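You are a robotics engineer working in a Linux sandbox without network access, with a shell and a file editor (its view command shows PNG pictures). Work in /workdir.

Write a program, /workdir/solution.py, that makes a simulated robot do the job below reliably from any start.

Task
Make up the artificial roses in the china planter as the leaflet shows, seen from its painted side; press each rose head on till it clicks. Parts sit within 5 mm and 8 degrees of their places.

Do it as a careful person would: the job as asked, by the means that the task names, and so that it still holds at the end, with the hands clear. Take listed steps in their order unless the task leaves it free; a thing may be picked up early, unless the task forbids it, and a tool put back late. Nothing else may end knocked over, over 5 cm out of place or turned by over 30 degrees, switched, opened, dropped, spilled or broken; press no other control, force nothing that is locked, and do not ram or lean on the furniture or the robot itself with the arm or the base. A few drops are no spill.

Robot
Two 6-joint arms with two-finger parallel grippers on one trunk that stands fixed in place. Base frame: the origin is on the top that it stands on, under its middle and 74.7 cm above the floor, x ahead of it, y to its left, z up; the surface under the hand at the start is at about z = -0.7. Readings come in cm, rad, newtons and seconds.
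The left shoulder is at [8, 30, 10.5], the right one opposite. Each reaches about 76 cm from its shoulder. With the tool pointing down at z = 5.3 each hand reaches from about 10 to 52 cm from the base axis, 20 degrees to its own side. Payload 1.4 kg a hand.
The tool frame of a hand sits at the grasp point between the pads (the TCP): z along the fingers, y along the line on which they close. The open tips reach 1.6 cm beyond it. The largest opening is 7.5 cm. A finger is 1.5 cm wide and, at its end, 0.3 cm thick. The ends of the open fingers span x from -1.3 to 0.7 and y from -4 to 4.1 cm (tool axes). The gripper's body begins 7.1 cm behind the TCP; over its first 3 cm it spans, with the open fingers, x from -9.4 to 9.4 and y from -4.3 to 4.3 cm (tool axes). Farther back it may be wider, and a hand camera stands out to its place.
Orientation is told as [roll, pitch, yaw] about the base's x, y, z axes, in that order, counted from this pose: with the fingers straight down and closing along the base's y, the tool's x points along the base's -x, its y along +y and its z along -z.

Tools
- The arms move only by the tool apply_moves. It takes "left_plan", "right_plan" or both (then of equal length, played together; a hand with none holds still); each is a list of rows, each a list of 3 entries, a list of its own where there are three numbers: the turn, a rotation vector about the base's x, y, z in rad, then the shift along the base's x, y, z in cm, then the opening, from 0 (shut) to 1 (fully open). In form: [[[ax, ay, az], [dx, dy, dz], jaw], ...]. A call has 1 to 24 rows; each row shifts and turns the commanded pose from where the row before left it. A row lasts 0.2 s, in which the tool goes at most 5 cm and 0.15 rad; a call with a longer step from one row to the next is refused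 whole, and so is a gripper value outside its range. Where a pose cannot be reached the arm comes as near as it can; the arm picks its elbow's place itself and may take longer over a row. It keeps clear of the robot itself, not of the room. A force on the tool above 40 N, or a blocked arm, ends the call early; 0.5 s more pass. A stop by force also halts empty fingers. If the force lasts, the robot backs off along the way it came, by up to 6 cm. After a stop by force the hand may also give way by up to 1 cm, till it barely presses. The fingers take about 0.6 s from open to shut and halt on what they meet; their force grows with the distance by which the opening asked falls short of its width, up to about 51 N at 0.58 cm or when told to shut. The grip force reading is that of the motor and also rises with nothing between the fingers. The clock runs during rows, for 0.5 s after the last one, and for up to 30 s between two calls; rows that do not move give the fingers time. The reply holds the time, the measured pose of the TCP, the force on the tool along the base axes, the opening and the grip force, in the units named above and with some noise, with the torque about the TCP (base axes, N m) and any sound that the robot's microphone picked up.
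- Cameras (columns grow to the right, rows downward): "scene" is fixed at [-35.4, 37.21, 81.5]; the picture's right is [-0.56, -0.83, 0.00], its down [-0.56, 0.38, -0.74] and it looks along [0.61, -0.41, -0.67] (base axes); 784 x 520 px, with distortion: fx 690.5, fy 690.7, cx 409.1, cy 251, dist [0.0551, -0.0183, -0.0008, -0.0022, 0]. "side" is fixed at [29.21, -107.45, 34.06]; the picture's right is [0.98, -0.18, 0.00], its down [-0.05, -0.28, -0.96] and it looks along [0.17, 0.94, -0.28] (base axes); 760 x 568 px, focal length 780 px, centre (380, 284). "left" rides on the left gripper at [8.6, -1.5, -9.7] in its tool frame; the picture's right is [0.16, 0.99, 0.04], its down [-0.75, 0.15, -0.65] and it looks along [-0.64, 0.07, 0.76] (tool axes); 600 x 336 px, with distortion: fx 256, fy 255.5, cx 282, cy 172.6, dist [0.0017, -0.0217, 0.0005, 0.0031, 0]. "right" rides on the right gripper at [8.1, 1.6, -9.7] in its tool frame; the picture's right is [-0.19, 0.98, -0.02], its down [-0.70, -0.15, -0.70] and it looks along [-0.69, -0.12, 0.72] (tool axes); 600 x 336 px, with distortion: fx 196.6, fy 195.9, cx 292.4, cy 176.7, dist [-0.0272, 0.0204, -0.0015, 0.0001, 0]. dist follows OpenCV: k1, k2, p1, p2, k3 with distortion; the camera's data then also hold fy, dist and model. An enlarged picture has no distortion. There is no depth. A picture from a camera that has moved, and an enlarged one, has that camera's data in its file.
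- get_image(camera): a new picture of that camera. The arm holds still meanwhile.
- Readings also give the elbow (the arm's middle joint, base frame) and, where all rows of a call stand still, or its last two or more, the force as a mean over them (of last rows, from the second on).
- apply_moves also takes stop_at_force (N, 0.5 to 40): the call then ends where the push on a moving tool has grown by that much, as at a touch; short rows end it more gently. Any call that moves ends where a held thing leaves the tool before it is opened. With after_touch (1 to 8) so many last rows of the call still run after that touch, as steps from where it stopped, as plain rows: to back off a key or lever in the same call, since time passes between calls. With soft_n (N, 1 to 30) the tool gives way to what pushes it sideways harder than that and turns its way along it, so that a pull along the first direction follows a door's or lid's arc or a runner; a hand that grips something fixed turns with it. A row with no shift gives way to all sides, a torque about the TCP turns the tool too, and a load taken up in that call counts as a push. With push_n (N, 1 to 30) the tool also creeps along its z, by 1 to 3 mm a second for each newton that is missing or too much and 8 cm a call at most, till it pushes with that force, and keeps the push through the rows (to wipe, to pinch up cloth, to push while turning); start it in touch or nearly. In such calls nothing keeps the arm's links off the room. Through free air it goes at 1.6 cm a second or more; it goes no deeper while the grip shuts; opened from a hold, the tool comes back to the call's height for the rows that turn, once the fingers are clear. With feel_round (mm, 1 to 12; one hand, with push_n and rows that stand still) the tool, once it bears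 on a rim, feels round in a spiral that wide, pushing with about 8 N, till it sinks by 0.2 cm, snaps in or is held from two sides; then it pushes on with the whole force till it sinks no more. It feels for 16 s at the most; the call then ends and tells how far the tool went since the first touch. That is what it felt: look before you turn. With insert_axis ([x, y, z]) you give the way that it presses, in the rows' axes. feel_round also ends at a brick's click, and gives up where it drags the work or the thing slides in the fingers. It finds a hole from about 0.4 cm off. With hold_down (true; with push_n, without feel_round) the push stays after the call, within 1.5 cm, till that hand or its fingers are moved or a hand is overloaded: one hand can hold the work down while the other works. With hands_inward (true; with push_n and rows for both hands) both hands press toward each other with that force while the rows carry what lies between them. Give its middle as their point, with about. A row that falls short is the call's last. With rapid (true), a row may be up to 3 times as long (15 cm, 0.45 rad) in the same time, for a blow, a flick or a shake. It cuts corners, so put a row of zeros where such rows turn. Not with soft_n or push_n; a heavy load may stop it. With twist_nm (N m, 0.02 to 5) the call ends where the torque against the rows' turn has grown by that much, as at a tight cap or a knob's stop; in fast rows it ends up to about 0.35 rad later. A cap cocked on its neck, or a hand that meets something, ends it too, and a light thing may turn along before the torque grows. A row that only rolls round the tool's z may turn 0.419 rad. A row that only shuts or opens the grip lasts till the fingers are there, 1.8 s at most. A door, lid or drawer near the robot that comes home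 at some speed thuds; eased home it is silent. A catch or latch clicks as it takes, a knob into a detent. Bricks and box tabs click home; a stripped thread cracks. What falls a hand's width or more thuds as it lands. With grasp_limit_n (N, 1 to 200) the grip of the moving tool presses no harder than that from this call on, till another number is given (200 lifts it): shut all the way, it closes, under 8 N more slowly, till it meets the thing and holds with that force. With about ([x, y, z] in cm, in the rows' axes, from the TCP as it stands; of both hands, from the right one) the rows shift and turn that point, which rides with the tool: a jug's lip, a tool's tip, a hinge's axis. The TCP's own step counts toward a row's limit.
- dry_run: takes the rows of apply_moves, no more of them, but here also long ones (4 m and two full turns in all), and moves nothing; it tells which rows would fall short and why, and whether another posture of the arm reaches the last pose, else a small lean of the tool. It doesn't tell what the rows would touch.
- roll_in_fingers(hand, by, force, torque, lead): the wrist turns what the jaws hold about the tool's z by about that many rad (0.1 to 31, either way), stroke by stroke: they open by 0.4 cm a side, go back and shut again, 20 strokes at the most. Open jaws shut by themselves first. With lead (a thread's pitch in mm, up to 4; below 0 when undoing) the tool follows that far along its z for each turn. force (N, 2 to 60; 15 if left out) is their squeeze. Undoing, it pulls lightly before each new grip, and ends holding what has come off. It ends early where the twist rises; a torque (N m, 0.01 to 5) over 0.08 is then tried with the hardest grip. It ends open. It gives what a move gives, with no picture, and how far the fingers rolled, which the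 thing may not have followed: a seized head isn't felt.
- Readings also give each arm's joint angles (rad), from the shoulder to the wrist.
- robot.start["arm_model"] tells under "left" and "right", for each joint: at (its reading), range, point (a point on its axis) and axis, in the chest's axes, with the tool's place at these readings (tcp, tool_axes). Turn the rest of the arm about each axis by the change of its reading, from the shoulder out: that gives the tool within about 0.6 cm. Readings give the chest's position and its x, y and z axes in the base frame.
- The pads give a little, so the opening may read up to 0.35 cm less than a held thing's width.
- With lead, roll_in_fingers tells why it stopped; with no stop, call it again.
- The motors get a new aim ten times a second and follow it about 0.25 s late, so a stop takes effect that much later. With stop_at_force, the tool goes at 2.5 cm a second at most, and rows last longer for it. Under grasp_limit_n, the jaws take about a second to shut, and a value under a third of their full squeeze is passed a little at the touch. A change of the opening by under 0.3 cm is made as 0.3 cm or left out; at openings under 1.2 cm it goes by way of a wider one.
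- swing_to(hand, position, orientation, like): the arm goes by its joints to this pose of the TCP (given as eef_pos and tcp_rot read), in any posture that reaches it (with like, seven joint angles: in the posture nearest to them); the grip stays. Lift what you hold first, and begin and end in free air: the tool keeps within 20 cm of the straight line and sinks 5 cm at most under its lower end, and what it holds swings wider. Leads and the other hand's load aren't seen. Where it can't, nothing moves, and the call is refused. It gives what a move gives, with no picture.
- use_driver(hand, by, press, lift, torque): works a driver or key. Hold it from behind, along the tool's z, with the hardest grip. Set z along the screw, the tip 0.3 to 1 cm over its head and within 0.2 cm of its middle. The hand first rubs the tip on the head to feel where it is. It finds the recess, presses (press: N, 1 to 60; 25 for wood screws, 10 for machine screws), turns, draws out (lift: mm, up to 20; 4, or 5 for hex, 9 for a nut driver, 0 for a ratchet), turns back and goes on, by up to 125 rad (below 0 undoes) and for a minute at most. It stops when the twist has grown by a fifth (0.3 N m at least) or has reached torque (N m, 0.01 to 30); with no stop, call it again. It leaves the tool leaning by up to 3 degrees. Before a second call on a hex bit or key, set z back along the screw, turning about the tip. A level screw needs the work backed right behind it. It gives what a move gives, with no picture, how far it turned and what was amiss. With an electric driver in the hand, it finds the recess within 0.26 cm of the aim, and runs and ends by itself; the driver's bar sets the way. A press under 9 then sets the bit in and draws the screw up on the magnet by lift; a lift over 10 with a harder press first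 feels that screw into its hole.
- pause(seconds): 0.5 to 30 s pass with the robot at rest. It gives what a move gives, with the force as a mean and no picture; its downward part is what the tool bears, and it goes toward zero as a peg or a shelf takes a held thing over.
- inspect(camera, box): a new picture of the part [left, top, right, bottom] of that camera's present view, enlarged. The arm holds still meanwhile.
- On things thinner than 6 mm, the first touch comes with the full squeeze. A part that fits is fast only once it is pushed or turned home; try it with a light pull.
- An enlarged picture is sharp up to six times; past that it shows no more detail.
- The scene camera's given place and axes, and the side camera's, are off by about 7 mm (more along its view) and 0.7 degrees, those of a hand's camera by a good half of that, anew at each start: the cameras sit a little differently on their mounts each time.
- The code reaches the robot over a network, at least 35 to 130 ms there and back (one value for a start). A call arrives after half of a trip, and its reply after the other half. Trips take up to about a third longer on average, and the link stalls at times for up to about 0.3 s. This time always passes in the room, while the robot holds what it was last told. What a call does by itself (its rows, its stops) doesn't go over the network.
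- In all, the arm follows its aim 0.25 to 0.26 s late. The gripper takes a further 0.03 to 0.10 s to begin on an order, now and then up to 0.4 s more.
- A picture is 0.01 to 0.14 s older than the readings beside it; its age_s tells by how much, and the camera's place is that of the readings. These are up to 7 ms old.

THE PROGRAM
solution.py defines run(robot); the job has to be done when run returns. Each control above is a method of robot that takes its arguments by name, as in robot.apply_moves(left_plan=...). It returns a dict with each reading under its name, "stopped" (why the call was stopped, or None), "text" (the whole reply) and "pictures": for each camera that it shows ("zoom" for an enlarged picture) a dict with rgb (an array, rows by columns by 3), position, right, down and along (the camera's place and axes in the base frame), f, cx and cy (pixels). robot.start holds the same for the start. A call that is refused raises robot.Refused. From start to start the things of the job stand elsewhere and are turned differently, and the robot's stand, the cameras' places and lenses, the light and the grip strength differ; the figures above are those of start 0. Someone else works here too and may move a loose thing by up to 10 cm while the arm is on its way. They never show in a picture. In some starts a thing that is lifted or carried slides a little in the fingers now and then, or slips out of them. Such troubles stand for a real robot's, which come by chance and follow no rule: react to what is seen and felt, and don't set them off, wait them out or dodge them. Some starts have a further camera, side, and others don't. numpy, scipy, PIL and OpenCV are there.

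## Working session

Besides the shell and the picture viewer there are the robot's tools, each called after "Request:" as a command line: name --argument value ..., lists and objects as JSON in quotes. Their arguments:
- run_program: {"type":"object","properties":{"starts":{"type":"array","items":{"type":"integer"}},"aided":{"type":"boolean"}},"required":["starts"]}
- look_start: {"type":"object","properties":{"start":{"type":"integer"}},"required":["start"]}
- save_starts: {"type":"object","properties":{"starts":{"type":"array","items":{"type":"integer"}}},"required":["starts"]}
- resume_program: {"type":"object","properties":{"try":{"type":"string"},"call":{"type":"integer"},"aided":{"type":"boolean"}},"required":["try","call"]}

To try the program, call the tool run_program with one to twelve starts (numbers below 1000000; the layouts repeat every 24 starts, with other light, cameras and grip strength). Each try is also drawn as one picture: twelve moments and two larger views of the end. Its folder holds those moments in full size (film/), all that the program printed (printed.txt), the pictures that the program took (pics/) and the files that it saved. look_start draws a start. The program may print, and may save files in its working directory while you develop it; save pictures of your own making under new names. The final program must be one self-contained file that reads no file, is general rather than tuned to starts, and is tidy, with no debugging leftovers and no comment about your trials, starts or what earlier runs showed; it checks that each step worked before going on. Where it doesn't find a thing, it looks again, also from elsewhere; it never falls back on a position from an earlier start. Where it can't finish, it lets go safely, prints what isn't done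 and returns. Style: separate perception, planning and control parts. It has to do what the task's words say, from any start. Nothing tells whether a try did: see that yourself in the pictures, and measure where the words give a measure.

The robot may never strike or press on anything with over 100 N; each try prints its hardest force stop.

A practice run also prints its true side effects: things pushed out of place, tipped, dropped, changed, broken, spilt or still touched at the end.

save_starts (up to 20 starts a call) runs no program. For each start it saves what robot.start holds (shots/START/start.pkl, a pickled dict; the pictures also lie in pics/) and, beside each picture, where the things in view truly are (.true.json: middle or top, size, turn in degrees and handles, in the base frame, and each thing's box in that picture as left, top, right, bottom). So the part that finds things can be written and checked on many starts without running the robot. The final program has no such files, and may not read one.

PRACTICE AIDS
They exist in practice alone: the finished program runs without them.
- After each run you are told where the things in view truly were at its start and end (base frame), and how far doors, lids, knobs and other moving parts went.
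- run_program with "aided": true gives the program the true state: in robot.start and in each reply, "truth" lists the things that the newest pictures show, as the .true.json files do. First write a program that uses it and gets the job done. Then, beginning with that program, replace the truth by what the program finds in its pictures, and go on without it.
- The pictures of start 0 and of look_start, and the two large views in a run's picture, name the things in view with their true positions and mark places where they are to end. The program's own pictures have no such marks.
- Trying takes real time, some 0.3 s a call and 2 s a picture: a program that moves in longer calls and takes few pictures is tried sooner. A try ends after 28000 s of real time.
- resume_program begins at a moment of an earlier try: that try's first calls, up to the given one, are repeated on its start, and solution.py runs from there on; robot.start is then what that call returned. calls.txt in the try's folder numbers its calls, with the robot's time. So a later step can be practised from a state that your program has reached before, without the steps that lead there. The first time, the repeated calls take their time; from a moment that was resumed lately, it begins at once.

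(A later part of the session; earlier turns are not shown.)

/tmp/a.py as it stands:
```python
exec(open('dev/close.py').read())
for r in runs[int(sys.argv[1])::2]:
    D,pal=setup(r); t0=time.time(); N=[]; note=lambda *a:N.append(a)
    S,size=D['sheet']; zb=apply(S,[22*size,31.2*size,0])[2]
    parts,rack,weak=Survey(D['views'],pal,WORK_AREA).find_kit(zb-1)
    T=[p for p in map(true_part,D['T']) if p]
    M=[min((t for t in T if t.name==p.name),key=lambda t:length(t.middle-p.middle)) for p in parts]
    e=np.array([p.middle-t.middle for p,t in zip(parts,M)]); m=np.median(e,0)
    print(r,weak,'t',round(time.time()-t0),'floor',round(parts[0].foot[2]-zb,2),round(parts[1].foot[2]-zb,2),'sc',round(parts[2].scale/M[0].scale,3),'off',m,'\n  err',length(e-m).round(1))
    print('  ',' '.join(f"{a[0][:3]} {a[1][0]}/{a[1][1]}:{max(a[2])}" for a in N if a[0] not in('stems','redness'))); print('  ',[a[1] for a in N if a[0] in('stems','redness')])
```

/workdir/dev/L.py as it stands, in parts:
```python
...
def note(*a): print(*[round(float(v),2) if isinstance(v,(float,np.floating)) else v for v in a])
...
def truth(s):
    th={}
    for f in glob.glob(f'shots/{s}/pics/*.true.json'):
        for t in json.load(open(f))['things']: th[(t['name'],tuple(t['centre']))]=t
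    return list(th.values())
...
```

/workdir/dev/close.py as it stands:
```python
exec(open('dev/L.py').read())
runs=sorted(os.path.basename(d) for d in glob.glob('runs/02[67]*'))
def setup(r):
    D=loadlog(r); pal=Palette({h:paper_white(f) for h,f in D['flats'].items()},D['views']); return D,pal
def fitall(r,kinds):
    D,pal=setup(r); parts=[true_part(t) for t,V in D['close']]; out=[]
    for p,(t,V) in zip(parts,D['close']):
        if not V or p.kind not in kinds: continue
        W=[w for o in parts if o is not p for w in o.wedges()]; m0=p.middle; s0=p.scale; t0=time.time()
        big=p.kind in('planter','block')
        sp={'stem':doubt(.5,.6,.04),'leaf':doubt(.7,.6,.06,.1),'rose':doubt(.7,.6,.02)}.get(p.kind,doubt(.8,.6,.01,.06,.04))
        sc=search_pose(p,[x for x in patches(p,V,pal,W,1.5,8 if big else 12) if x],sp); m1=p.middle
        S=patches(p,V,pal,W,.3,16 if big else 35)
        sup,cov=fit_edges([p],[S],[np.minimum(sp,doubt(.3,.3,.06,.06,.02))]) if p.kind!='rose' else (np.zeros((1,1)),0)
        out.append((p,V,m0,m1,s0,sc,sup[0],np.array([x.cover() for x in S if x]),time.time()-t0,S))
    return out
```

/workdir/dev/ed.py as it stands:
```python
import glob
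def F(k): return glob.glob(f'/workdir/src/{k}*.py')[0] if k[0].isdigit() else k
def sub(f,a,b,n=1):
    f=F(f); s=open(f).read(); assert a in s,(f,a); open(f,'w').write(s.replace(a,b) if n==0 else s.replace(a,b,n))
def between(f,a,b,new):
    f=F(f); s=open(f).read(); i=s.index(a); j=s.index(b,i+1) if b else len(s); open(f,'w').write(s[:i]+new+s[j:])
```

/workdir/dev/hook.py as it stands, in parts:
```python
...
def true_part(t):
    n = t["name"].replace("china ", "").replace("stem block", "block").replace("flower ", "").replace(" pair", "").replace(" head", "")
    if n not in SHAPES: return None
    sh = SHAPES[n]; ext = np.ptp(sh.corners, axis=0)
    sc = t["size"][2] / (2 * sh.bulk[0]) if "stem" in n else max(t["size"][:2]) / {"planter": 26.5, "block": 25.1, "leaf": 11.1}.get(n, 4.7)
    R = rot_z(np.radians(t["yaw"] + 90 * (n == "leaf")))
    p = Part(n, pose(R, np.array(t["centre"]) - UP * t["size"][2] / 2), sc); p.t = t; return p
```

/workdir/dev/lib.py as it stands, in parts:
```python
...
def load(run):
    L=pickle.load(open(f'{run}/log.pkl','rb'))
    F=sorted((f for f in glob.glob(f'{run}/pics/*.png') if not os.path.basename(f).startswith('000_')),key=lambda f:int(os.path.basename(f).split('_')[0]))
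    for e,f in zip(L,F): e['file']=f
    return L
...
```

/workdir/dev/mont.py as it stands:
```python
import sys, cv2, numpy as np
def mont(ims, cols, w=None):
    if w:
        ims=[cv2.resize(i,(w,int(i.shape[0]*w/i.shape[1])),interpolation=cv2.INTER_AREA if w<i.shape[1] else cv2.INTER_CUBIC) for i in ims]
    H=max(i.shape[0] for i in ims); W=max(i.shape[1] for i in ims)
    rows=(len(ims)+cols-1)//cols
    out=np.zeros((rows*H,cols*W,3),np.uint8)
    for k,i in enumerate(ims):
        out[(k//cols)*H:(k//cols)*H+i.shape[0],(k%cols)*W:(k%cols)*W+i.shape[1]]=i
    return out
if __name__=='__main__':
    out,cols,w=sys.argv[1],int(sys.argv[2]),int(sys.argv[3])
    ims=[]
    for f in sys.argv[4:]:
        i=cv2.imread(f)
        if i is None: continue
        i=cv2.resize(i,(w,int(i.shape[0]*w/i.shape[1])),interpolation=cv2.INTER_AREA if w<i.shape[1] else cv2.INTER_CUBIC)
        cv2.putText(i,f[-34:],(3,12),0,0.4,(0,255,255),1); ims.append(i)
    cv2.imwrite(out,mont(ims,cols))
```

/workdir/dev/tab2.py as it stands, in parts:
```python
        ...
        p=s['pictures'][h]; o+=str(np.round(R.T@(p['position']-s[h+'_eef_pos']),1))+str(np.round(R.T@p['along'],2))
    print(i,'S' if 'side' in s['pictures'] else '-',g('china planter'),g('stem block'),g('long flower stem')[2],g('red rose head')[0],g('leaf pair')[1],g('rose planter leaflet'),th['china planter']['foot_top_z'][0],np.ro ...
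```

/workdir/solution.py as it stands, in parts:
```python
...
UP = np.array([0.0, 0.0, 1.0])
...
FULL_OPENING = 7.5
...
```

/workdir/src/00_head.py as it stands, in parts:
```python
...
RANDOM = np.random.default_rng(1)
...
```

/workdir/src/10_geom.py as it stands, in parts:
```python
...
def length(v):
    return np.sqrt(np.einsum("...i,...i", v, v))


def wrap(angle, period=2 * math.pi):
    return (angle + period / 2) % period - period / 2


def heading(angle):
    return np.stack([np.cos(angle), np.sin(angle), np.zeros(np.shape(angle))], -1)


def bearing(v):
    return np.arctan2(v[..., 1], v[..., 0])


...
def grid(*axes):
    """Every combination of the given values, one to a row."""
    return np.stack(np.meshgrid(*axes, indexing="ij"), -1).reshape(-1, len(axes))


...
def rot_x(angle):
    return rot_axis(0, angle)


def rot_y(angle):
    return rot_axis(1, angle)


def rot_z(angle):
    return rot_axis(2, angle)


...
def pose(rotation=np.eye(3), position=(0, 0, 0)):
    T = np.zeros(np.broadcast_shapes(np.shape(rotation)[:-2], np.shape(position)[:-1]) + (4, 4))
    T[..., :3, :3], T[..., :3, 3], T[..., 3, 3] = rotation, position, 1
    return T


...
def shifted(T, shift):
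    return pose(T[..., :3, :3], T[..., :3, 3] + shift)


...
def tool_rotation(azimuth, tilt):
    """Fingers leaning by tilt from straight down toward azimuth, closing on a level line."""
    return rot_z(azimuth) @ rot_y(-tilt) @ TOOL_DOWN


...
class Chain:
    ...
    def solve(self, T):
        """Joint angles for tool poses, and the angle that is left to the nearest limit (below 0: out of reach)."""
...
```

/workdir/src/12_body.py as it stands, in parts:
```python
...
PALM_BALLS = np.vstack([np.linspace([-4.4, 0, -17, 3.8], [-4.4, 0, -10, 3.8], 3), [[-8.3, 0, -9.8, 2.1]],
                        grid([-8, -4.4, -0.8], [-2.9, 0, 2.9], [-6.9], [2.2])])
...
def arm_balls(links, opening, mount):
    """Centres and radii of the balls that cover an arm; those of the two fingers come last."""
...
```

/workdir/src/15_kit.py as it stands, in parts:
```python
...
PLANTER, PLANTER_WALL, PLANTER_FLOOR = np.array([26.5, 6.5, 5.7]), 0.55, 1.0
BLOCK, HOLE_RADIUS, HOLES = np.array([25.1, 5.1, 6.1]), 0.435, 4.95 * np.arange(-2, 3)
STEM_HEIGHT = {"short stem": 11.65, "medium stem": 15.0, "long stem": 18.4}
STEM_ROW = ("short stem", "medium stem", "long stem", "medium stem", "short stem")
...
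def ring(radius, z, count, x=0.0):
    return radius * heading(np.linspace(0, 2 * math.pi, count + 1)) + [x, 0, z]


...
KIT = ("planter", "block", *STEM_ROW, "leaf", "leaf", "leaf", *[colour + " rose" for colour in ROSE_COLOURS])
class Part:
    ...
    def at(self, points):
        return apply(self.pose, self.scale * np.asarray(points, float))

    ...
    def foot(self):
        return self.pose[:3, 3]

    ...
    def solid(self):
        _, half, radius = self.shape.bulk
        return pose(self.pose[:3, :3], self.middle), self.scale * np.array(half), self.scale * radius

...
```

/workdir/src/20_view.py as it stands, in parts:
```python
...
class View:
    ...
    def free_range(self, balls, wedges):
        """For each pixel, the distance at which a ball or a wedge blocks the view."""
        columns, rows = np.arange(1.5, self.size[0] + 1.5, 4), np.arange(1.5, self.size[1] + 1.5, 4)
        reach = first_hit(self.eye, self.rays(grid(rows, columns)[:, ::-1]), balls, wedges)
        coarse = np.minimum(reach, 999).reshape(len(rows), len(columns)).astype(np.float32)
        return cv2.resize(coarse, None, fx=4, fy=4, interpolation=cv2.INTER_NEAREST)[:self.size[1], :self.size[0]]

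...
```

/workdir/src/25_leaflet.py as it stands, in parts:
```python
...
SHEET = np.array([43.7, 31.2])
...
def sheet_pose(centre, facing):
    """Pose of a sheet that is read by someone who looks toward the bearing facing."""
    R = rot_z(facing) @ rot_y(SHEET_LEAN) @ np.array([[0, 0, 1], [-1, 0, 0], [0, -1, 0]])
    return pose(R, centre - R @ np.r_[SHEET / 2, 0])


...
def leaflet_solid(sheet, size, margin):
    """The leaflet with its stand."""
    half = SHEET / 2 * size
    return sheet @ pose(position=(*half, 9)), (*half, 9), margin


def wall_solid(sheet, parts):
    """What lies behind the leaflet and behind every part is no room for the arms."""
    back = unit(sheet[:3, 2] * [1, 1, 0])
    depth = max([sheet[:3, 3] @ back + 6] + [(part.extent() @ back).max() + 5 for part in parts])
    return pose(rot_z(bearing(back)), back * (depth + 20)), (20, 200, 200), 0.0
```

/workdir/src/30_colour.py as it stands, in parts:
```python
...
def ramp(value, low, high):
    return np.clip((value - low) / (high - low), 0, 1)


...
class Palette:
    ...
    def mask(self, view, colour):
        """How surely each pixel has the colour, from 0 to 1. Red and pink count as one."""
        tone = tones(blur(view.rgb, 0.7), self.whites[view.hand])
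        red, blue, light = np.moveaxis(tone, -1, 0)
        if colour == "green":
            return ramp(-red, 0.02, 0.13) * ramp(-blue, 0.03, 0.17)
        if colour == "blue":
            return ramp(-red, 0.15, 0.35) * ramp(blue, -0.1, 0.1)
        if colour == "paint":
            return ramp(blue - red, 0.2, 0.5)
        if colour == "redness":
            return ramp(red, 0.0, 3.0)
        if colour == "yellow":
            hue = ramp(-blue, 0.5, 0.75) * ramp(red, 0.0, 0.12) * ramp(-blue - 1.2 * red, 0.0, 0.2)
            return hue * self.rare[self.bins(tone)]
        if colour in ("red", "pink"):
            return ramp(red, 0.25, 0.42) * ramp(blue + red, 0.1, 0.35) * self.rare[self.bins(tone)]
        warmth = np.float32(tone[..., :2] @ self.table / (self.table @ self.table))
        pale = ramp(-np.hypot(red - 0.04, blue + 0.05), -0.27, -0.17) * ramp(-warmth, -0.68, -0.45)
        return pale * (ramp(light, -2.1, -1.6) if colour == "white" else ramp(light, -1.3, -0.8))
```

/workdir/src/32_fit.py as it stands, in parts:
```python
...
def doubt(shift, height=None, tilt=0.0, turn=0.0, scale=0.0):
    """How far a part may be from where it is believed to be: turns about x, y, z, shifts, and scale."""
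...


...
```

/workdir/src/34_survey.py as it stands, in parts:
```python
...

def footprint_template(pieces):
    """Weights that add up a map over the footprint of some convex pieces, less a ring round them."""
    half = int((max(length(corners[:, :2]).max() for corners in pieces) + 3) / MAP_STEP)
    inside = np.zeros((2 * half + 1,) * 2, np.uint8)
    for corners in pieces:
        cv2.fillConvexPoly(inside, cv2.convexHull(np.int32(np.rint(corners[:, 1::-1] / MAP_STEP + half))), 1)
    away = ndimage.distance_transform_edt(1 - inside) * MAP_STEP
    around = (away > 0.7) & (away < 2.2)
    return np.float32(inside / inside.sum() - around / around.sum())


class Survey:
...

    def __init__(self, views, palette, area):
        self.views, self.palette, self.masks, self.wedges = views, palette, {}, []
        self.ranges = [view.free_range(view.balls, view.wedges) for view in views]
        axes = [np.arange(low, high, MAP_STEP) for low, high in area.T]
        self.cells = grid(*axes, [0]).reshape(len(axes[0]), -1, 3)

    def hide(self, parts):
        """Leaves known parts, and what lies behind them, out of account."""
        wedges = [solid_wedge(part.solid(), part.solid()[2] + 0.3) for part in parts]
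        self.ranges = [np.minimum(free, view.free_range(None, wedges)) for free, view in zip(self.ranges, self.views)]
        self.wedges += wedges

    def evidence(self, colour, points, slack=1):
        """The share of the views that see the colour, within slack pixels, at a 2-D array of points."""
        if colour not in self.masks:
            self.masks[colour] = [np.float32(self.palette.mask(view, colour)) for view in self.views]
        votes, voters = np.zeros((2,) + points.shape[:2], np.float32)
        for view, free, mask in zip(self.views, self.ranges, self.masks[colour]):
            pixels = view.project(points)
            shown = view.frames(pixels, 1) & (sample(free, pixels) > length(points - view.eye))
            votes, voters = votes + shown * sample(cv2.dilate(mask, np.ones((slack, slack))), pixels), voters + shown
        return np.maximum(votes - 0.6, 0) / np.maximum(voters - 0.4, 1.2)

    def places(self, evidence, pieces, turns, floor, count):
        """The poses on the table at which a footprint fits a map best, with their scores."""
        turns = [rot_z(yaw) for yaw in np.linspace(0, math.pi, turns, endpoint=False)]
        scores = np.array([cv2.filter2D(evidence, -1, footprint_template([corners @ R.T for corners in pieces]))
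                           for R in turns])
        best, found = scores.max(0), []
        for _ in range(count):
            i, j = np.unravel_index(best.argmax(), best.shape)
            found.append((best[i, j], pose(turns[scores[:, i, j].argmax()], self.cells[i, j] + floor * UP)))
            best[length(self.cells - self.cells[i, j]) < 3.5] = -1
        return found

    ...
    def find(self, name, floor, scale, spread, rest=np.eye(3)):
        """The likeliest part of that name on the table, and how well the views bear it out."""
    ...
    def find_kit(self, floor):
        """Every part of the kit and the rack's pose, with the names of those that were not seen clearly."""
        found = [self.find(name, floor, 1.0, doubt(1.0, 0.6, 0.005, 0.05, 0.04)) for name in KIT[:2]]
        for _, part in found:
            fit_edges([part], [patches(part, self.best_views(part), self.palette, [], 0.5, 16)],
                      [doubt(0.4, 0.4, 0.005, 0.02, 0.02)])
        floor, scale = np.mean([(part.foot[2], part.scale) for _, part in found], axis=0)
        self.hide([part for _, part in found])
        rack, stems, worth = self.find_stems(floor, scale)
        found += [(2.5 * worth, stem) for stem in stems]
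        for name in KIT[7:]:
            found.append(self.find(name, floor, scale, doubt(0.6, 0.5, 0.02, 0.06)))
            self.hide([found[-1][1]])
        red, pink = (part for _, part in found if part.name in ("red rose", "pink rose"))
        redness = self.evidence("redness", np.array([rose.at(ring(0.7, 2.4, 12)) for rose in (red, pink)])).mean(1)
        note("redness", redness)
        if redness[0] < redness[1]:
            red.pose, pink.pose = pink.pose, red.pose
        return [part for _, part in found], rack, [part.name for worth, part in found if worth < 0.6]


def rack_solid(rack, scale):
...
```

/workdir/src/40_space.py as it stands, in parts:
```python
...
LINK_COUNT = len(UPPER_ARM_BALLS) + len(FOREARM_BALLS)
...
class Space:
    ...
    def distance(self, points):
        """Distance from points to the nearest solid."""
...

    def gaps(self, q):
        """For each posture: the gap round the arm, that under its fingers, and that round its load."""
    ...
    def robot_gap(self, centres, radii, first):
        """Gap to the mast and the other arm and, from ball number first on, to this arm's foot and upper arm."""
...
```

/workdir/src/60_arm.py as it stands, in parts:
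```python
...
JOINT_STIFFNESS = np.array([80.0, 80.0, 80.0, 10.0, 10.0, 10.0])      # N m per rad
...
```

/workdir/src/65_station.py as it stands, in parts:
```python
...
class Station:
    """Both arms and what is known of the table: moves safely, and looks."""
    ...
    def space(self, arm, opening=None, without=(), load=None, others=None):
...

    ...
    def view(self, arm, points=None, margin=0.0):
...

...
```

View /tmp/m.png

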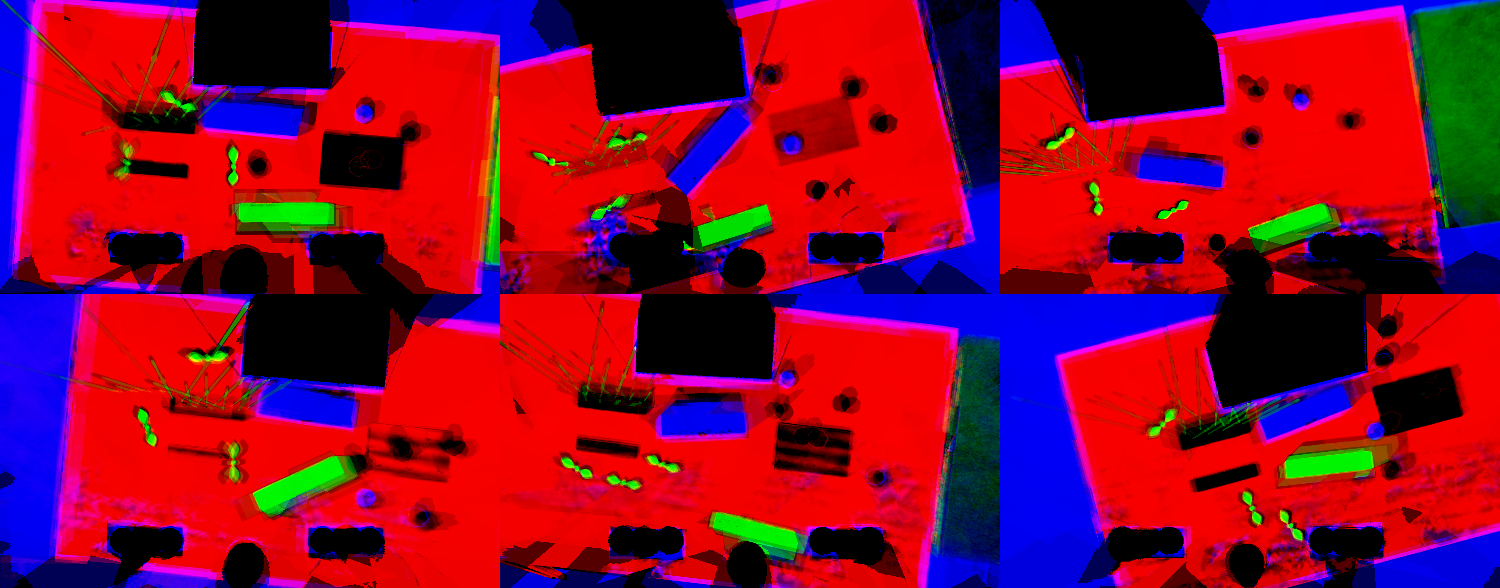

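```bash
cd /workdir && cat > /tmp/e.py <<'E'
exec(open('dev/ed.py').read())
sub('30','''        warmth = np''','''        if colour == "table":
            return ramp(-length(tone[..., :2] - self.table), -0.3, -0.15)
        warmth = np''')
sub('34','''    def __init__(self, views, palette, area):
        self.views, self.palette, self.masks, self.wedges = views, palette, {}, []
        self.ranges = [view.free_range(view.balls, view.wedges) for view in views]
        axes = [np.arange(low, high, MAP_STEP) for low, high in area.T]
        self.cells = grid(*axes, [0]).reshape(len(axes[0]), -1, 3)
''','''    def __init__(self, views, palette, region):
        self.views, self.palette, self.masks, self.wedges = views, palette, {}, []
        self.ranges = [view.free_range(view.balls, view.wedges) for view in views]
        axes = [np.arange(values.min() - 6, values.max() + 6, MAP_STEP) for values in region.T[:2]]
        self.cells, self.region = grid(*axes, [0]).reshape(len(axes[0]), -1, 3), region

    def keep_to_table(self, floor):
        """Narrows the region to the table that the robot stands on."""
        wood = ndimage.binary_opening(self.evidence("table", self.cells + floor * UP) > 0.3, iterations=3)
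        labels = ndimage.label(wood)[0]
        self.region = self.cells[labels == np.bincount(labels[wood], minlength=1).argmax()][::7]
''')
sub('34','''        best, found = scores.max(0), []''','''        best, found = np.where(within(self.region, self.cells), scores.max(0), -1), []''')
sub('34','''def footprint_template''','''def within(region, points, margin=0.0):
    """Whether points lie, seen from above, inside the hull of a region's points."""
    sides = ConvexHull(region[:, :2]).equations
    return (points[..., :2] @ sides[:, :2].T + sides[:, 2]).max(-1) < -margin


def footprint_template''')
sub('34','part.solid()[2] + 0.3)','max(part.solid()[2] + 0.1, 0.5))')
sub('34','''        found = [self.find(name, floor, 1.0''','''        self.keep_to_table(floor)
        found = [self.find(name, floor, 1.0''')
between('34','''        for name in KIT[7:]:''','''        return [part for _, part''','''        self.hide(stems)
        redness = []
        for name in KIT[7:]:
            found.append(self.find(name, floor, scale, doubt(0.6, 0.5, 0.02, 0.06)))
            part = found[-1][1]
            if name in ("red rose", "pink rose"):
                redness.append((self.evidence("redness", part.at(ring(0.7, 2.4, 12))[None]).mean(), part))
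            self.hide([part])
        note("redness", [value for value, _ in redness])
        (first, red), (second, pink) = redness
        if first < second:
            red.pose, pink.pose = pink.pose, red.pose
''')
sub('34','''    def evidence(self, colour, points, slack=1):
        """The share of the views that see the colour, within slack pixels, at a 2-D array of points."""''','''    def votes(self, colour, points, slack=1):
        """For a 2-D array of points: how many views see the colour within slack pixels, and how many could."""''')
sub('34','''        return np.maximum(votes - 0.6''','''        return votes, voters

    def evidence(self, colour, points, slack=1):
        votes, voters = self.votes(colour, points, slack)
        return np.maximum(votes - 0.6''')
sub('34','''                redness.append((self.evidence("redness", part.at(ring(0.7, 2.4, 12))[None]).mean(), part))''','''                votes, voters = self.votes("redness", part.at(ring(0.7, 2.4, 24))[None])
                redness.append((votes.sum() / (voters.sum() + 1e-6), part))''')
E
python3 /tmp/e.py; sed -i 's/WORK_AREA).find_kit(zb-1)/grid(*WORK_AREA.T)).find_kit(zb-.7)/' /tmp/a.py; cp /tmp/a.py dev/det.py
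cat > src/45_grasp.py <<'E'


# ---- Grasps, and the routes by which the parts go into their places ----

class Handling:
    """How a kind of part is handled.

    width is what the fingers close on and play what they open beyond it; the hand comes in from
    hover cm behind, and lifts the part by lift. The part looks the same after any of its spins.
    """

    def __init__(self, width, play, force, hover, lift, spins):
        self.width, self.play, self.force, self.hover, self.lift = width, play, force, hover, lift
        self.spins = pose(rot_z(np.linspace(0, 2 * math.pi, spins, endpoint=False)))


HANDLING = {"block": Handling(5.1, 2.0, 40, 4.5, 4.0, 2), "stem": Handling(0.66, 1.9, 20, 6.0, 4.5, 24),
            "leaf": Handling(1.27, 1.3, 20, 4.0, 4.0, 2), "rose": Handling(4.7, 1.6, 20, 4.5, 4.0, 24)}
HARDEST_PRESS = 32.0
APPROACH = 2.5


def opening_for(part, share=1.0):
    handling = HANDLING[part.kind]
    return min(handling.width * part.scale + share * handling.play, FULL_OPENING)


def grasp_styles(part):
    """Ways to hold a part: the tool's poses in the part's frame, and the merit of each."""
    if part.kind == "block":
        tilt, turn, x, z = grid(np.arange(-0.45, 0.56, 0.1), [0], [-2, 0, 2], [BLOCK[2] - 0.35]).T
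        depth, merit = 0.0, -np.abs(tilt - 0.15) - 0.25 * np.abs(x)
    elif part.kind == "leaf":
        tilt, turn, x, z = grid(np.arange(-0.3, 0.71, 0.1), np.linspace(-0.6, 0.6, 7), [0], [1.25]).T
        depth, merit = 0.9, -np.abs(tilt - 0.45) - 3 * turn ** 4
    elif part.kind == "rose":
        tilt, turn, x, z = grid(np.arange(-0.45, 0.85, 0.075), [0], [0], [2.15]).T
        depth, merit = 0.5, -3 * np.abs(tilt - 0.6)
    else:
        height = STEM_HEIGHT[part.name]
        styles = grid(np.arange(0.1, 1.15, 0.13), [0], [0], np.arange(8.0, min(height - 1.1, 14.5), 1.2))
        tilt, turn, x, z = styles[(height - styles[:, 3]) * part.scale * np.cos(styles[:, 0]) < 6.0].T
        depth, merit = 0.4, -0.15 * np.clip(z * part.scale + 14 * tilt - 18, 0, 4) - 0.4 * np.abs(tilt - 0.45)
    R = tool_rotation(turn, tilt)
    return pose(R, part.scale * np.c_[x, 0 * x, z] - depth * R[:, :, 2]), merit


def backed(tool, distance):
    return tool @ pose(position=(0, 0, -distance))


def straight_routes(part, seat, depth):
    """A part's poses over its place, at the mouth and seated depth cm below that, for each of its spins."""
    return shifted((seat @ HANDLING[part.kind].spins)[:, None], np.outer([depth + APPROACH, depth, 0], UP))


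def block_routes(planter):
    """The block dips one corner into the planter, feels for both walls, and then levels out and sinks."""
    steps = np.array([[0.12, 0.3, 0.7, 0.6, 3.0], [0.12, 0.3, 0.7, 0.6, -0.7], [0.12, 0.3, -0.3, -0.3, -0.7],
                      [0.12, 0.0, -0.3, -0.35, -1.2], [0.0, 0.0, -0.4, 0.0, -1.7], [0.0, 0.0, 0.0, 0.0, -2.7],
                      [0.0, 0.0, 0.0, 0.0, -3.6]])
    pitch, roll, short_x, short_y, height = steps.T
    routes = []
    for end, side in grid([1, -1], [1, -1]):
        corner = planter.scale * BLOCK / 2 * [end, side, 0] + 0.7 * UP
        R = rot_y(end * pitch) @ rot_x(-side * roll)
        places = corner + np.c_[-end * short_x, -side * short_y, height + planter.scale * PLANTER[2]]
        routes += [planter.pose @ pose(R, places - R @ corner) @ spin for spin in HANDLING["block"].spins]
    return np.array(routes)


def comfort(space, tools):
    """How well an arm gets through runs of tool poses; minus infinity where it cannot."""
    q, room = space.chain.solve(tools)
    room = room.min(-1)
    merit, kept = np.full(room.shape, -np.inf), room > 0.035
    if kept.any():
        gap, under, _ = space.gaps(q[kept].reshape(-1, 6))
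        gap = np.minimum(gap, 5 * (under + 0.35)).reshape(kept.sum(), -1).min(1)
        strain = 0.05 / room[kept] + 0.6 / np.maximum(gap + 0.2, 0.1) + 0.15 * (q[kept][:, -1, 4:] ** 2).sum(1)
        merit[kept] = np.where(gap > 0.1, -strain, -np.inf)
    return merit


def pick_comfort(space, part, tools):
    handling = HANDLING[part.kind]
    run = [backed(tools, share * handling.hover) for share in (1, 0.5)] + [shifted(tools, handling.lift * UP), tools]
    return comfort(space, np.stack(run, -3))


def place_comfort(space, part, tools):
    """tools holds the tool's poses along routes. A rose's route has to leave the wrist room to press."""
    away = [backed(tools[..., -1:, :, :], share * HANDLING[part.kind].hover) for share in (0.4, 0.8)]
    merit = comfort(space, np.concatenate([*away, tools], -3))
    if part.kind == "rose":
        q = space.chain.solve(tools[..., -1, :, :])[0]
        links = space.chain.links(q)
        lever = np.cross(links[3][..., :3, 1], links[-1][..., :3, 3] - links[3][..., :3, 3])[..., 2]
        pressed = q[..., 3] - lever * HARDEST_PRESS / 100 / JOINT_STIFFNESS[3]
        merit -= 8 * np.maximum(pressed - space.chain.high[3], 0)
    return merit
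E
cat > dev/world.py <<'E'
exec(open('dev/L.py').read())
class Still:
    Refused=Exception
    def __init__(s,n): s.start=pickle.load(open(f'shots/{n}/start.pkl','rb'))
def full_truth(n):
    T=truth(n)
    if sum(true_part(t) is not None for t in T)<15:
        for f in glob.glob('runs/02[3-7]*/log.pkl'):
            if int(f.split('start')[1].split('/')[0])%24==n%24:
                U=pickle.load(open(f,'rb')).get('T',[])
                if len(U)>len(T): T=U
    return T
def world(n,robot=None):
    st=Station(robot or Still(n)); T=full_truth(n)
    st.parts=sorted([p for p in map(true_part,T) if p],key=lambda p:KIT.index(p.name)); pl=st.parts[0]; st.floor=pl.foot[2]
    for p in st.parts: p.scale=pl.scale
    F=np.array([p.foot for p in st.parts if p.kind=='stem']); d=np.linalg.svd(F-F.mean(0))[2][0]
    st.rack=pose(rot_z(bearing(d)),np.r_[F.mean(0)[:2],st.floor]); st.fixtures['rack']=rack_solid(st.rack,pl.scale)
    t=[t for t in T if t['name']=='rose planter leaflet'][0]; size=t['size'][0]/43.7; f=wrap(np.radians(t['yaw']+90),np.pi)
    S=sheet_pose(np.array(t['centre'])-heading(f)*2*size+.3*UP,f); S=S@pose(position=(*(SHEET/2*(1-size)),0))
    st.fixtures.update(leaflet=leaflet_solid(S,size,.8),wall=wall_solid(S,st.parts)); return st
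E
cat > /tmp/f.py <<'E'
exec(open('dev/world.py').read())
def best(st,p,routes,without):
    G,m=grasp_styles(p); out=[]
    for a in st.arms:
        no=np.zeros((0,4))
        pk=pick_comfort(st.space(a,opening_for(p),[p],others=no),p,p.pose@HANDLING[p.kind].spins[None]@G[:,None]).max(1)
        pc=place_comfort(st.space(a,opening_for(p,.7),[p,*without],others=no),p,routes[None]@G[:,None,None]).max(1)
        k=np.argmax(pk+pc+m); out.append(((pk+pc+m)[k],a.hand[0],np.arccos(-G[k][2,2]),pk.max(),(pc+m).max()))
    b=max(out); s=f'{b[1]}{-b[0]:.1f}/{b[2]:.1f}'
    if b[0]<-3.2: s+='['+' '.join(f'{-o[3]:.1f},{-o[4]:.1f}' for o in out)+']'
    p.pose=routes[0,-1]; return s
for n in range(24):
    st=world(n); pl,bl=st.parts[:2]; sc=pl.scale; s=[best(st,bl,block_routes(pl),[pl]),'|']; bl.pose=shifted(pl.pose,UP*sc); done=[]; row={}
    def take(name):
        c=[p for p in st.parts if name in p.name and p not in done]
        if c: done.append(c[RANDOM.integers(len(c))]); return done[-1]
    for i in (2,1,3,0,4):
        p=row[i]=take(STEM_ROW[i]); s.append(best(st,p,straight_routes(p,pose(position=bl.at((HOLES[i],0,0))),6.1*sc),[]))
    s.append('|')
    for i in (1,3,2):
        p=take('leaf'); s.append(best(st,p,straight_routes(p,pose(pl.pose[:3,:3]@rot_z(np.pi/2),row[i].top-UP*5.3*sc),5.3*sc),[row[i]]) if p else '-')
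    s.append('|')
    for i in (0,4,1,3,2):
        p=take('rose'); s.append(best(st,p,straight_routes(p,pose(position=row[i].top-UP*sc),sc),[row[i]]) if p else '-')
    print(n,*s)
E
(OMP_NUM_THREADS=1 python3 /tmp/a.py 0 > /tmp/o0 2>&1 & OMP_NUM_THREADS=1 python3 /tmp/f.py > /tmp/o1 2>&1; wait); grep -v pla /tmp/o0 | sed 's/np.float32//g'; cat /tmp/o1
```

```text
026_start32 [] t 20 floor -0.61 -0.95 sc 1.003 off [-0.25  0.04 -0.02] 
  err [0.2 0.3 0.1 0.1 0.1 0.1 0.1 0.7 0.1 0.4 0.6 0.5 0.5 0.4 0.5]
   [(0.6852516), [(0.30693492), (0.15462983)]]
027_start48 [] t 20 floor -0.64 -0.76 sc 1.003 off [-0.31  0.    0.3 ] 
  err [0.1 0.2 0.  0.1 0.1 0.1 0.  0.1 0.2 0.1 0.3 0.1 0.3 0.1 0.5]
   [(0.6826638), [(0.42839864), (0.25320664)]]
027_start50 [] t 21 floor -0.83 -0.78 sc 1.001 off [-0.28 -0.01  0.37] 
  err [0.2 0.  0.1 0.  0.  0.  0.  0.1 0.2 0.1 0.4 0.2 0.3 0.2 0.3]
   [(0.75181276), [(0.40840873), (0.24217829)]]
027_start53 [] t 21 floor -1.08 -1.14 sc 1.005 off [-0.16 -0.11  0.32] 
  err [0.2 0.2 0.1 0.1 0.1 0.1 0.  0.1 0.1 0.3 0.4 0.3 0.1 0.3 0.5]
   [(0.5918221), [(0.38801962), (0.19199798)]]
027_start58 [] t 23 floor -0.74 -1.06 sc 1.003 off [-0.29 -0.1   0.29] 
  err [0.2 0.1 0.1 0.1 0.  0.1 0.  0.1 0.3 0.2 0.5 0.6 0.4 0.3 3.5]
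   [(0.625178), [(0.4060404), (0.24375047)]]
027_start62 [] t 22 floor -0.77 -0.52 sc 1.005 off [-0.25  0.25  0.34] 
  err [0.  0.3 0.1 0.1 0.1 0.1 0.1 0.3 0.1 0.3 0.2 0.2 0.3 0.3 0.7]
   [(0.6153867), [(0.4046223), (0.25220594)]]
027_start67 [] t 21 floor -0.69 -0.61 sc 0.999 off [-0.37  0.07  0.28] 
  err [0.1 0.1 0.1 0.1 0.3 0.1 0.1 0.1 0.2 0.2 0.2 0.5 0.2 0.1 0.2]
   [(0.58897656), [(0.40670514), (0.2331705)]]
0 r1.2/0.2 | l1.5/1.0 l1.4/0.8 r1.5/0.6 l1.0/0.6 r0.9/0.6 | rinf/0.3[0.3,inf inf,1.0] r2.2/0.4 r1.1/0.6 | r1.1/0.6 r1.1/0.6 r1.0/0.6 rinf/0.5[inf,inf 1.6,0.7] r0.8/0.6
1 l0.8/0.6 | l1.2/0.9 r1.4/0.9 l1.3/0.6 r1.5/1.1 l0.7/0.6 | r1.5/0.5 l1.7/0.7 r0.8/0.6 | r0.9/0.6 r2.3/0.5 r0.8/0.6 r3.8/0.4[inf,0.5 0.6,0.5] r0.7/0.6
2 l0.9/0.4 | l1.0/0.5 l1.3/0.6 r1.6/1.0 l0.8/0.6 l1.3/0.6 | r1.9/0.7 rinf/0.3[0.3,1.2 inf,1.0] r1.6/0.7 | r0.7/0.6 r0.7/0.6 r0.6/0.6 r5.7/0.5[inf,0.5 0.7,0.5] r0.6/0.6
Traceback (most recent call last):
  File "/tmp/f.py", line 13, in <module>
    st=world(n); pl,bl=st.parts[:2]; sc=pl.scale; s=[best(st,bl,block_routes(pl),[pl]),'|']; bl.pose=shifted(pl.pose,UP*sc); done=[]; row={}
  File "<string>", line 19, in world
IndexError: list index out of range
```

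```bash
cd /workdir && cat > /tmp/e.py <<'E'
exec(open('dev/ed.py').read())
between('dev/world.py','def full_truth','def world','''def full_truth(n):
    C=[truth(n),truth(n+24)]+[pickle.load(open(f,'rb')).get('T',[]) for f in glob.glob('runs/02[3-7]*/log.pkl') if int(f.split('start')[1].split('/')[0])%24==n%24]
    return max(C,key=lambda T:sum(true_part(t) is not None for t in T)+3*any(t['name']=='rose planter leaflet' for t in T))
''')
sub('dev/world.py',"=='rose planter leaflet'][0]; size","=='rose planter leaflet']\n    if not t: print('no leaflet'); del st.fixtures['leaflet']; return st\n    t=t[0]; size")
E
python3 /tmp/e.py; cp /tmp/f.py dev/feas.py; python3 dev/feas.py
```

```text
0 r1.2/0.2 | l1.5/1.0 l1.4/0.8 r1.5/0.6 l1.0/0.6 r0.9/0.6 | rinf/0.3[0.3,inf inf,1.0] r2.2/0.4 r1.1/0.6 | r1.1/0.6 r1.1/0.6 r1.0/0.6 rinf/0.5[inf,inf 1.6,0.7] r0.8/0.6
1 l0.8/0.6 | l1.2/0.9 r1.4/0.9 l1.3/0.6 r1.5/1.1 l0.7/0.6 | r1.5/0.5 l1.7/0.7 r0.8/0.6 | r0.9/0.6 r2.3/0.5 r0.8/0.6 r3.8/0.4[inf,0.5 0.6,0.5] r0.7/0.6
2 l0.9/0.4 | l1.0/0.5 l1.3/0.6 r1.6/1.0 l0.8/0.6 l1.3/0.6 | r1.9/0.7 rinf/0.3[0.3,1.2 inf,1.0] r1.6/0.7 | r0.7/0.6 r0.7/0.6 r0.6/0.6 r5.7/0.5[inf,0.5 0.7,0.5] r0.6/0.6
3 r1.0/0.2 | r1.2/0.9 l1.4/1.0 r1.3/0.5 r1.2/0.6 r1.0/0.6 | r1.8/0.7 r1.4/0.7 r1.0/0.6 | r2.1/0.8 r0.9/0.6 r0.9/0.6 r1.1/0.6 r1.1/0.6
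no leaflet
4 l0.6/0.2 | l1.0/0.4 l1.2/0.5 l1.2/0.4 l0.8/0.5 l0.8/0.4 | rinf/0.3[0.4,1.0 inf,2.2] l4.0/0.3[1.0,1.4 inf,1.0] l1.1/0.4 | r2.1/0.7 r1.0/0.6 l4.4/0.2[0.6,0.5 inf,0.6] l0.6/0.6 l0.6/0.6
5 r1.0/0.2 | r1.3/0.9 r1.3/0.5 r1.5/0.6 r0.8/0.5 r0.9/0.6 | r1.7/0.4 r1.4/0.6 r1.2/0.5 | r0.8/0.6 r1.1/0.6 r1.0/0.6 rinf/0.5[inf,inf inf,0.7] r0.7/0.6
6 r0.6/0.4 | l1.1/0.5 l1.4/0.5 l1.5/0.9 l0.7/0.5 l1.0/0.6 | l1.7/0.6 rinf/0.3[0.4,1.0 inf,1.1] rinf/0.3[0.4,0.5 inf,1.1] | r2.8/0.8 r2.9/0.8 r1.1/0.7 l0.8/0.6 r0.8/0.7
7 l0.9/0.2 | l0.7/0.5 l1.1/0.6 l1.9/1.0 l0.8/0.6 l1.1/0.5 | l1.3/0.6 l2.5/0.5 l1.5/0.5 | r1.4/0.7 r0.8/0.6 l0.8/0.6 l0.6/0.6 r1.1/0.7
8 r0.8/0.6 | l1.3/0.6 l1.3/0.5 l1.4/0.5 l1.1/0.6 l0.9/0.5 | l1.3/0.6 l1.6/0.6 rinf/0.3[inf,0.4 inf,1.3] | r1.1/0.6 r1.0/0.6 r0.7/0.6 l0.7/0.6 r1.0/0.6
9 l1.5/0.3 | l1.1/0.6 l1.5/0.9 l1.5/1.0 l0.8/0.6 l0.9/0.6 | l1.3/0.6 l2.8/0.5 l0.8/0.6 | rinf/0.5[inf,0.7 0.2,inf] l1.0/0.6 l0.9/0.6 l0.9/0.6 l0.7/0.6
10 r1.0/0.4 | l1.2/0.6 r1.5/1.0 l1.4/0.9 r1.3/0.8 l0.8/0.5 | rinf/0.3[0.2,inf inf,0.9] l2.3/0.6 l1.1/0.7 | r0.9/0.6 r1.4/0.7 r0.7/0.6 r1.0/0.7 r1.0/0.7
11 r0.6/0.2 | l1.1/0.6 l1.5/0.9 r1.5/1.0 l1.0/0.5 r1.4/1.0 | l1.9/0.5 r1.6/0.7 l1.4/0.7 | r1.1/0.6 r0.7/0.6 l1.9/0.8 r0.8/0.6 r0.6/0.6
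12 l0.8/0.5 | l1.2/0.6 r1.4/1.1 l1.2/0.6 l2.0/1.1 l0.7/0.6 | r1.7/0.7 l2.0/0.7 rinf/0.3[0.3,1.3 inf,inf] | r1.1/0.6 l0.6/0.6 l1.8/0.8 l0.7/0.6 l1.1/0.8
13 l0.6/0.2 | l1.3/0.5 l1.3/0.5 l1.9/0.4 l0.7/0.5 l1.0/0.5 | l1.9/0.6 rinf/0.3[0.3,inf inf,0.9] rinf/0.3[2.0,1.3 inf,0.6] | r1.3/0.7 r0.9/0.6 r1.3/0.7 l0.5/0.6 l0.5/0.6
14 l0.8/0.2 | l0.7/0.5 l1.3/0.5 l1.4/0.5 l0.9/0.5 l0.8/0.4 | l2.9/0.4 l2.6/0.3 l1.2/0.5 | l1.4/0.6 r0.6/0.6 l1.1/0.6 r0.6/0.6 r1.4/0.8
15 r0.8/0.3 | l1.2/0.8 l1.4/0.9 r1.4/0.9 l0.8/0.5 r1.2/0.8 | r1.7/0.7 rinf/0.3[0.3,inf inf,0.9] rinf/0.3[2.0,0.8 inf,0.7] | r1.0/0.6 r0.7/0.6 r0.6/0.6 r1.3/0.6 r0.6/0.6
16 l0.6/0.2 | l0.9/0.4 l1.5/0.4 l1.3/0.5 l0.9/0.5 l0.7/0.5 | l2.2/0.5 l1.6/0.7 r1.2/0.7 | r0.7/0.6 l0.7/0.6 r1.4/0.6 r1.5/0.8 l0.6/0.6
17 r1.1/0.2 | l1.4/1.1 l1.4/1.0 r1.4/0.9 l1.2/0.8 r0.9/0.6 | r1.6/0.7 rinf/0.3[0.2,inf inf,0.8] rinf/0.3[0.6,inf inf,0.5] | r2.1/0.5 r0.8/0.6 r0.7/0.6 r0.9/0.6 r0.8/0.6
18 l0.7/0.3 | l1.1/0.6 r1.4/1.0 l1.4/0.6 l1.7/1.0 l0.7/0.5 | l3.6/0.7[0.3,1.8 inf,0.9] l2.5/0.5 r1.5/0.7 | r0.7/0.6 l0.8/0.6 r1.0/0.6 r1.1/0.6 l1.4/0.8
19 rinf/0.5[inf,0.4 inf,1.3] | l0.7/0.5 l1.5/0.5 l1.4/0.5 l0.8/0.5 l0.9/0.5 | l1.5/0.6 r1.5/0.7 l0.7/0.5 | l0.9/0.6 r0.7/0.6 r2.9/0.8 r1.2/0.7 r1.7/0.8
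no leaflet
20 r1.0/0.2 | r1.2/0.9 r1.4/0.5 l1.5/1.0 r0.9/0.6 r0.9/0.5 | r1.5/0.6 r2.1/0.4 r1.3/0.5 | r1.2/0.6 r0.9/0.6 r0.8/0.6 r0.7/0.6 r1.5/0.8
21 r0.7/0.2 | l1.1/0.6 l1.3/0.9 r1.6/1.1 l0.8/0.5 l1.6/1.1 | l1.4/0.7 rinf/0.3[0.4,inf inf,0.9] r0.9/0.6 | r2.1/0.7 r1.3/0.6 r0.9/0.6 r0.8/0.6 r0.6/0.6
22 r1.3/0.2 | r1.4/0.9 r1.5/0.9 r1.4/0.9 l0.9/0.6 r0.8/0.5 | r2.1/0.4 r1.5/0.6 rinf/0.3[0.2,inf inf,0.4] | r2.2/0.8 r1.0/0.5 r1.1/0.6 r2.0/0.6 r0.7/0.6
23 r0.7/0.4 | l0.7/0.5 l1.3/0.5 l1.4/0.5 l0.8/0.6 l1.0/0.5 | l1.6/0.6 r1.9/0.6 l1.3/0.5 | l2.3/0.8 r0.6/0.6 l0.8/0.6 r0.9/0.6 r0.6/0.6
```

```bash
cd /workdir && cat > /tmp/g.py <<'E'
exec(open('dev/world.py').read())
for n in range(24):
    st=world(n)
    for p in st.parts[1:]:
        G,m=grasp_styles(p); no=np.zeros((0,4)); T=p.pose@HANDLING[p.kind].spins[None]@G[:,None]; wo=[p]+[o for o in st.parts[1:] if KIT.index(o.name)<KIT.index(p.name) and o.kind!=p.kind]+[o for o in st.parts if o.kind==p.kind=='stem']
        pk=[pick_comfort(st.space(a,opening_for(p),wo,others=no),p,T).max() for a in st.arms]
        if max(pk)<-1.0:
            print(n,p.name,p.foot,round(np.degrees(bearing(p.pose[:3,0]))),np.round(pk,1))
            for a in st.arms:
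                q,room=a.chain.solve(T.reshape(-1,4,4)); k=room>.035
                if k.any():
                    sp=st.space(a,opening_for(p),wo,others=no); c,r=arm_balls(a.chain.links(q[k]),sp.opening,a.mount); g1=(sp.distance(c)-r)[:,2:]; g2=sp.robot_gap(c,r,LINK_COUNT); i=np.minimum(g1.min(1),g2.min(1)).argmax()
                    print('    ',a.hand,k.sum(),'solid',g1[i].min().round(2),g1[i].argmin()+2,c[i,g1[i].argmin()+2],'robot',g2[i].min().round(2),g2[i].argmin(),c[i,g2[i].argmin()])
print(len(r),LINK_COUNT,len(PALM_BALLS))
E
python3 /tmp/g.py; python3 dev/mont.py /tmp/m.png 2 784 shots/{5,8,19,2}/pics/000_scene.png
```

```text
no leaflet
4 leaf [-1.1  8.7 -0.8] 24 [ -1. -inf]
     left 100 solid 21.64 2 [ 3.87 27.44 20.98] robot 0.71 26 [-4.64  6.4   7.63]
     right 122 solid 14.47 2 [  6.31 -21.06  18.46] robot -0.06 8 [ 7.07  0.8  30.62]
8 leaf [69.6  32.9  -0.85] -101 [-inf -inf]
13 leaf [37.6 35.  -0.4] -78 [ -2. -inf]
     left 126 solid 0.15 39 [35.88 36.17  4.23] robot 17.81 13 [40.17 40.74 21.87]
15 leaf [49.6  4.6  0. ] 90 [-1.2 -1.4]
     left 59 solid 0.84 59 [47.1   5.45  7.25] robot 16.59 13 [51.3   8.83 22.75]
     right 15 solid 1.02 27 [50.77 -9.75  4.02] robot 17.51 13 [50.28 -3.71 21.36]
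19 block [ 9.6 -2.3 -0.8] 76 [-inf -inf]
     left 29 solid 21.29 2 [ 6.23 21.15 18.54] robot -0.37 8 [ 6.79 -0.42 32.48]
     right 32 solid 15.79 63 [17.21  7.67  7.67] robot 0.04 42 [5.9  2.59 8.55]
no leaflet
64 12 13
```

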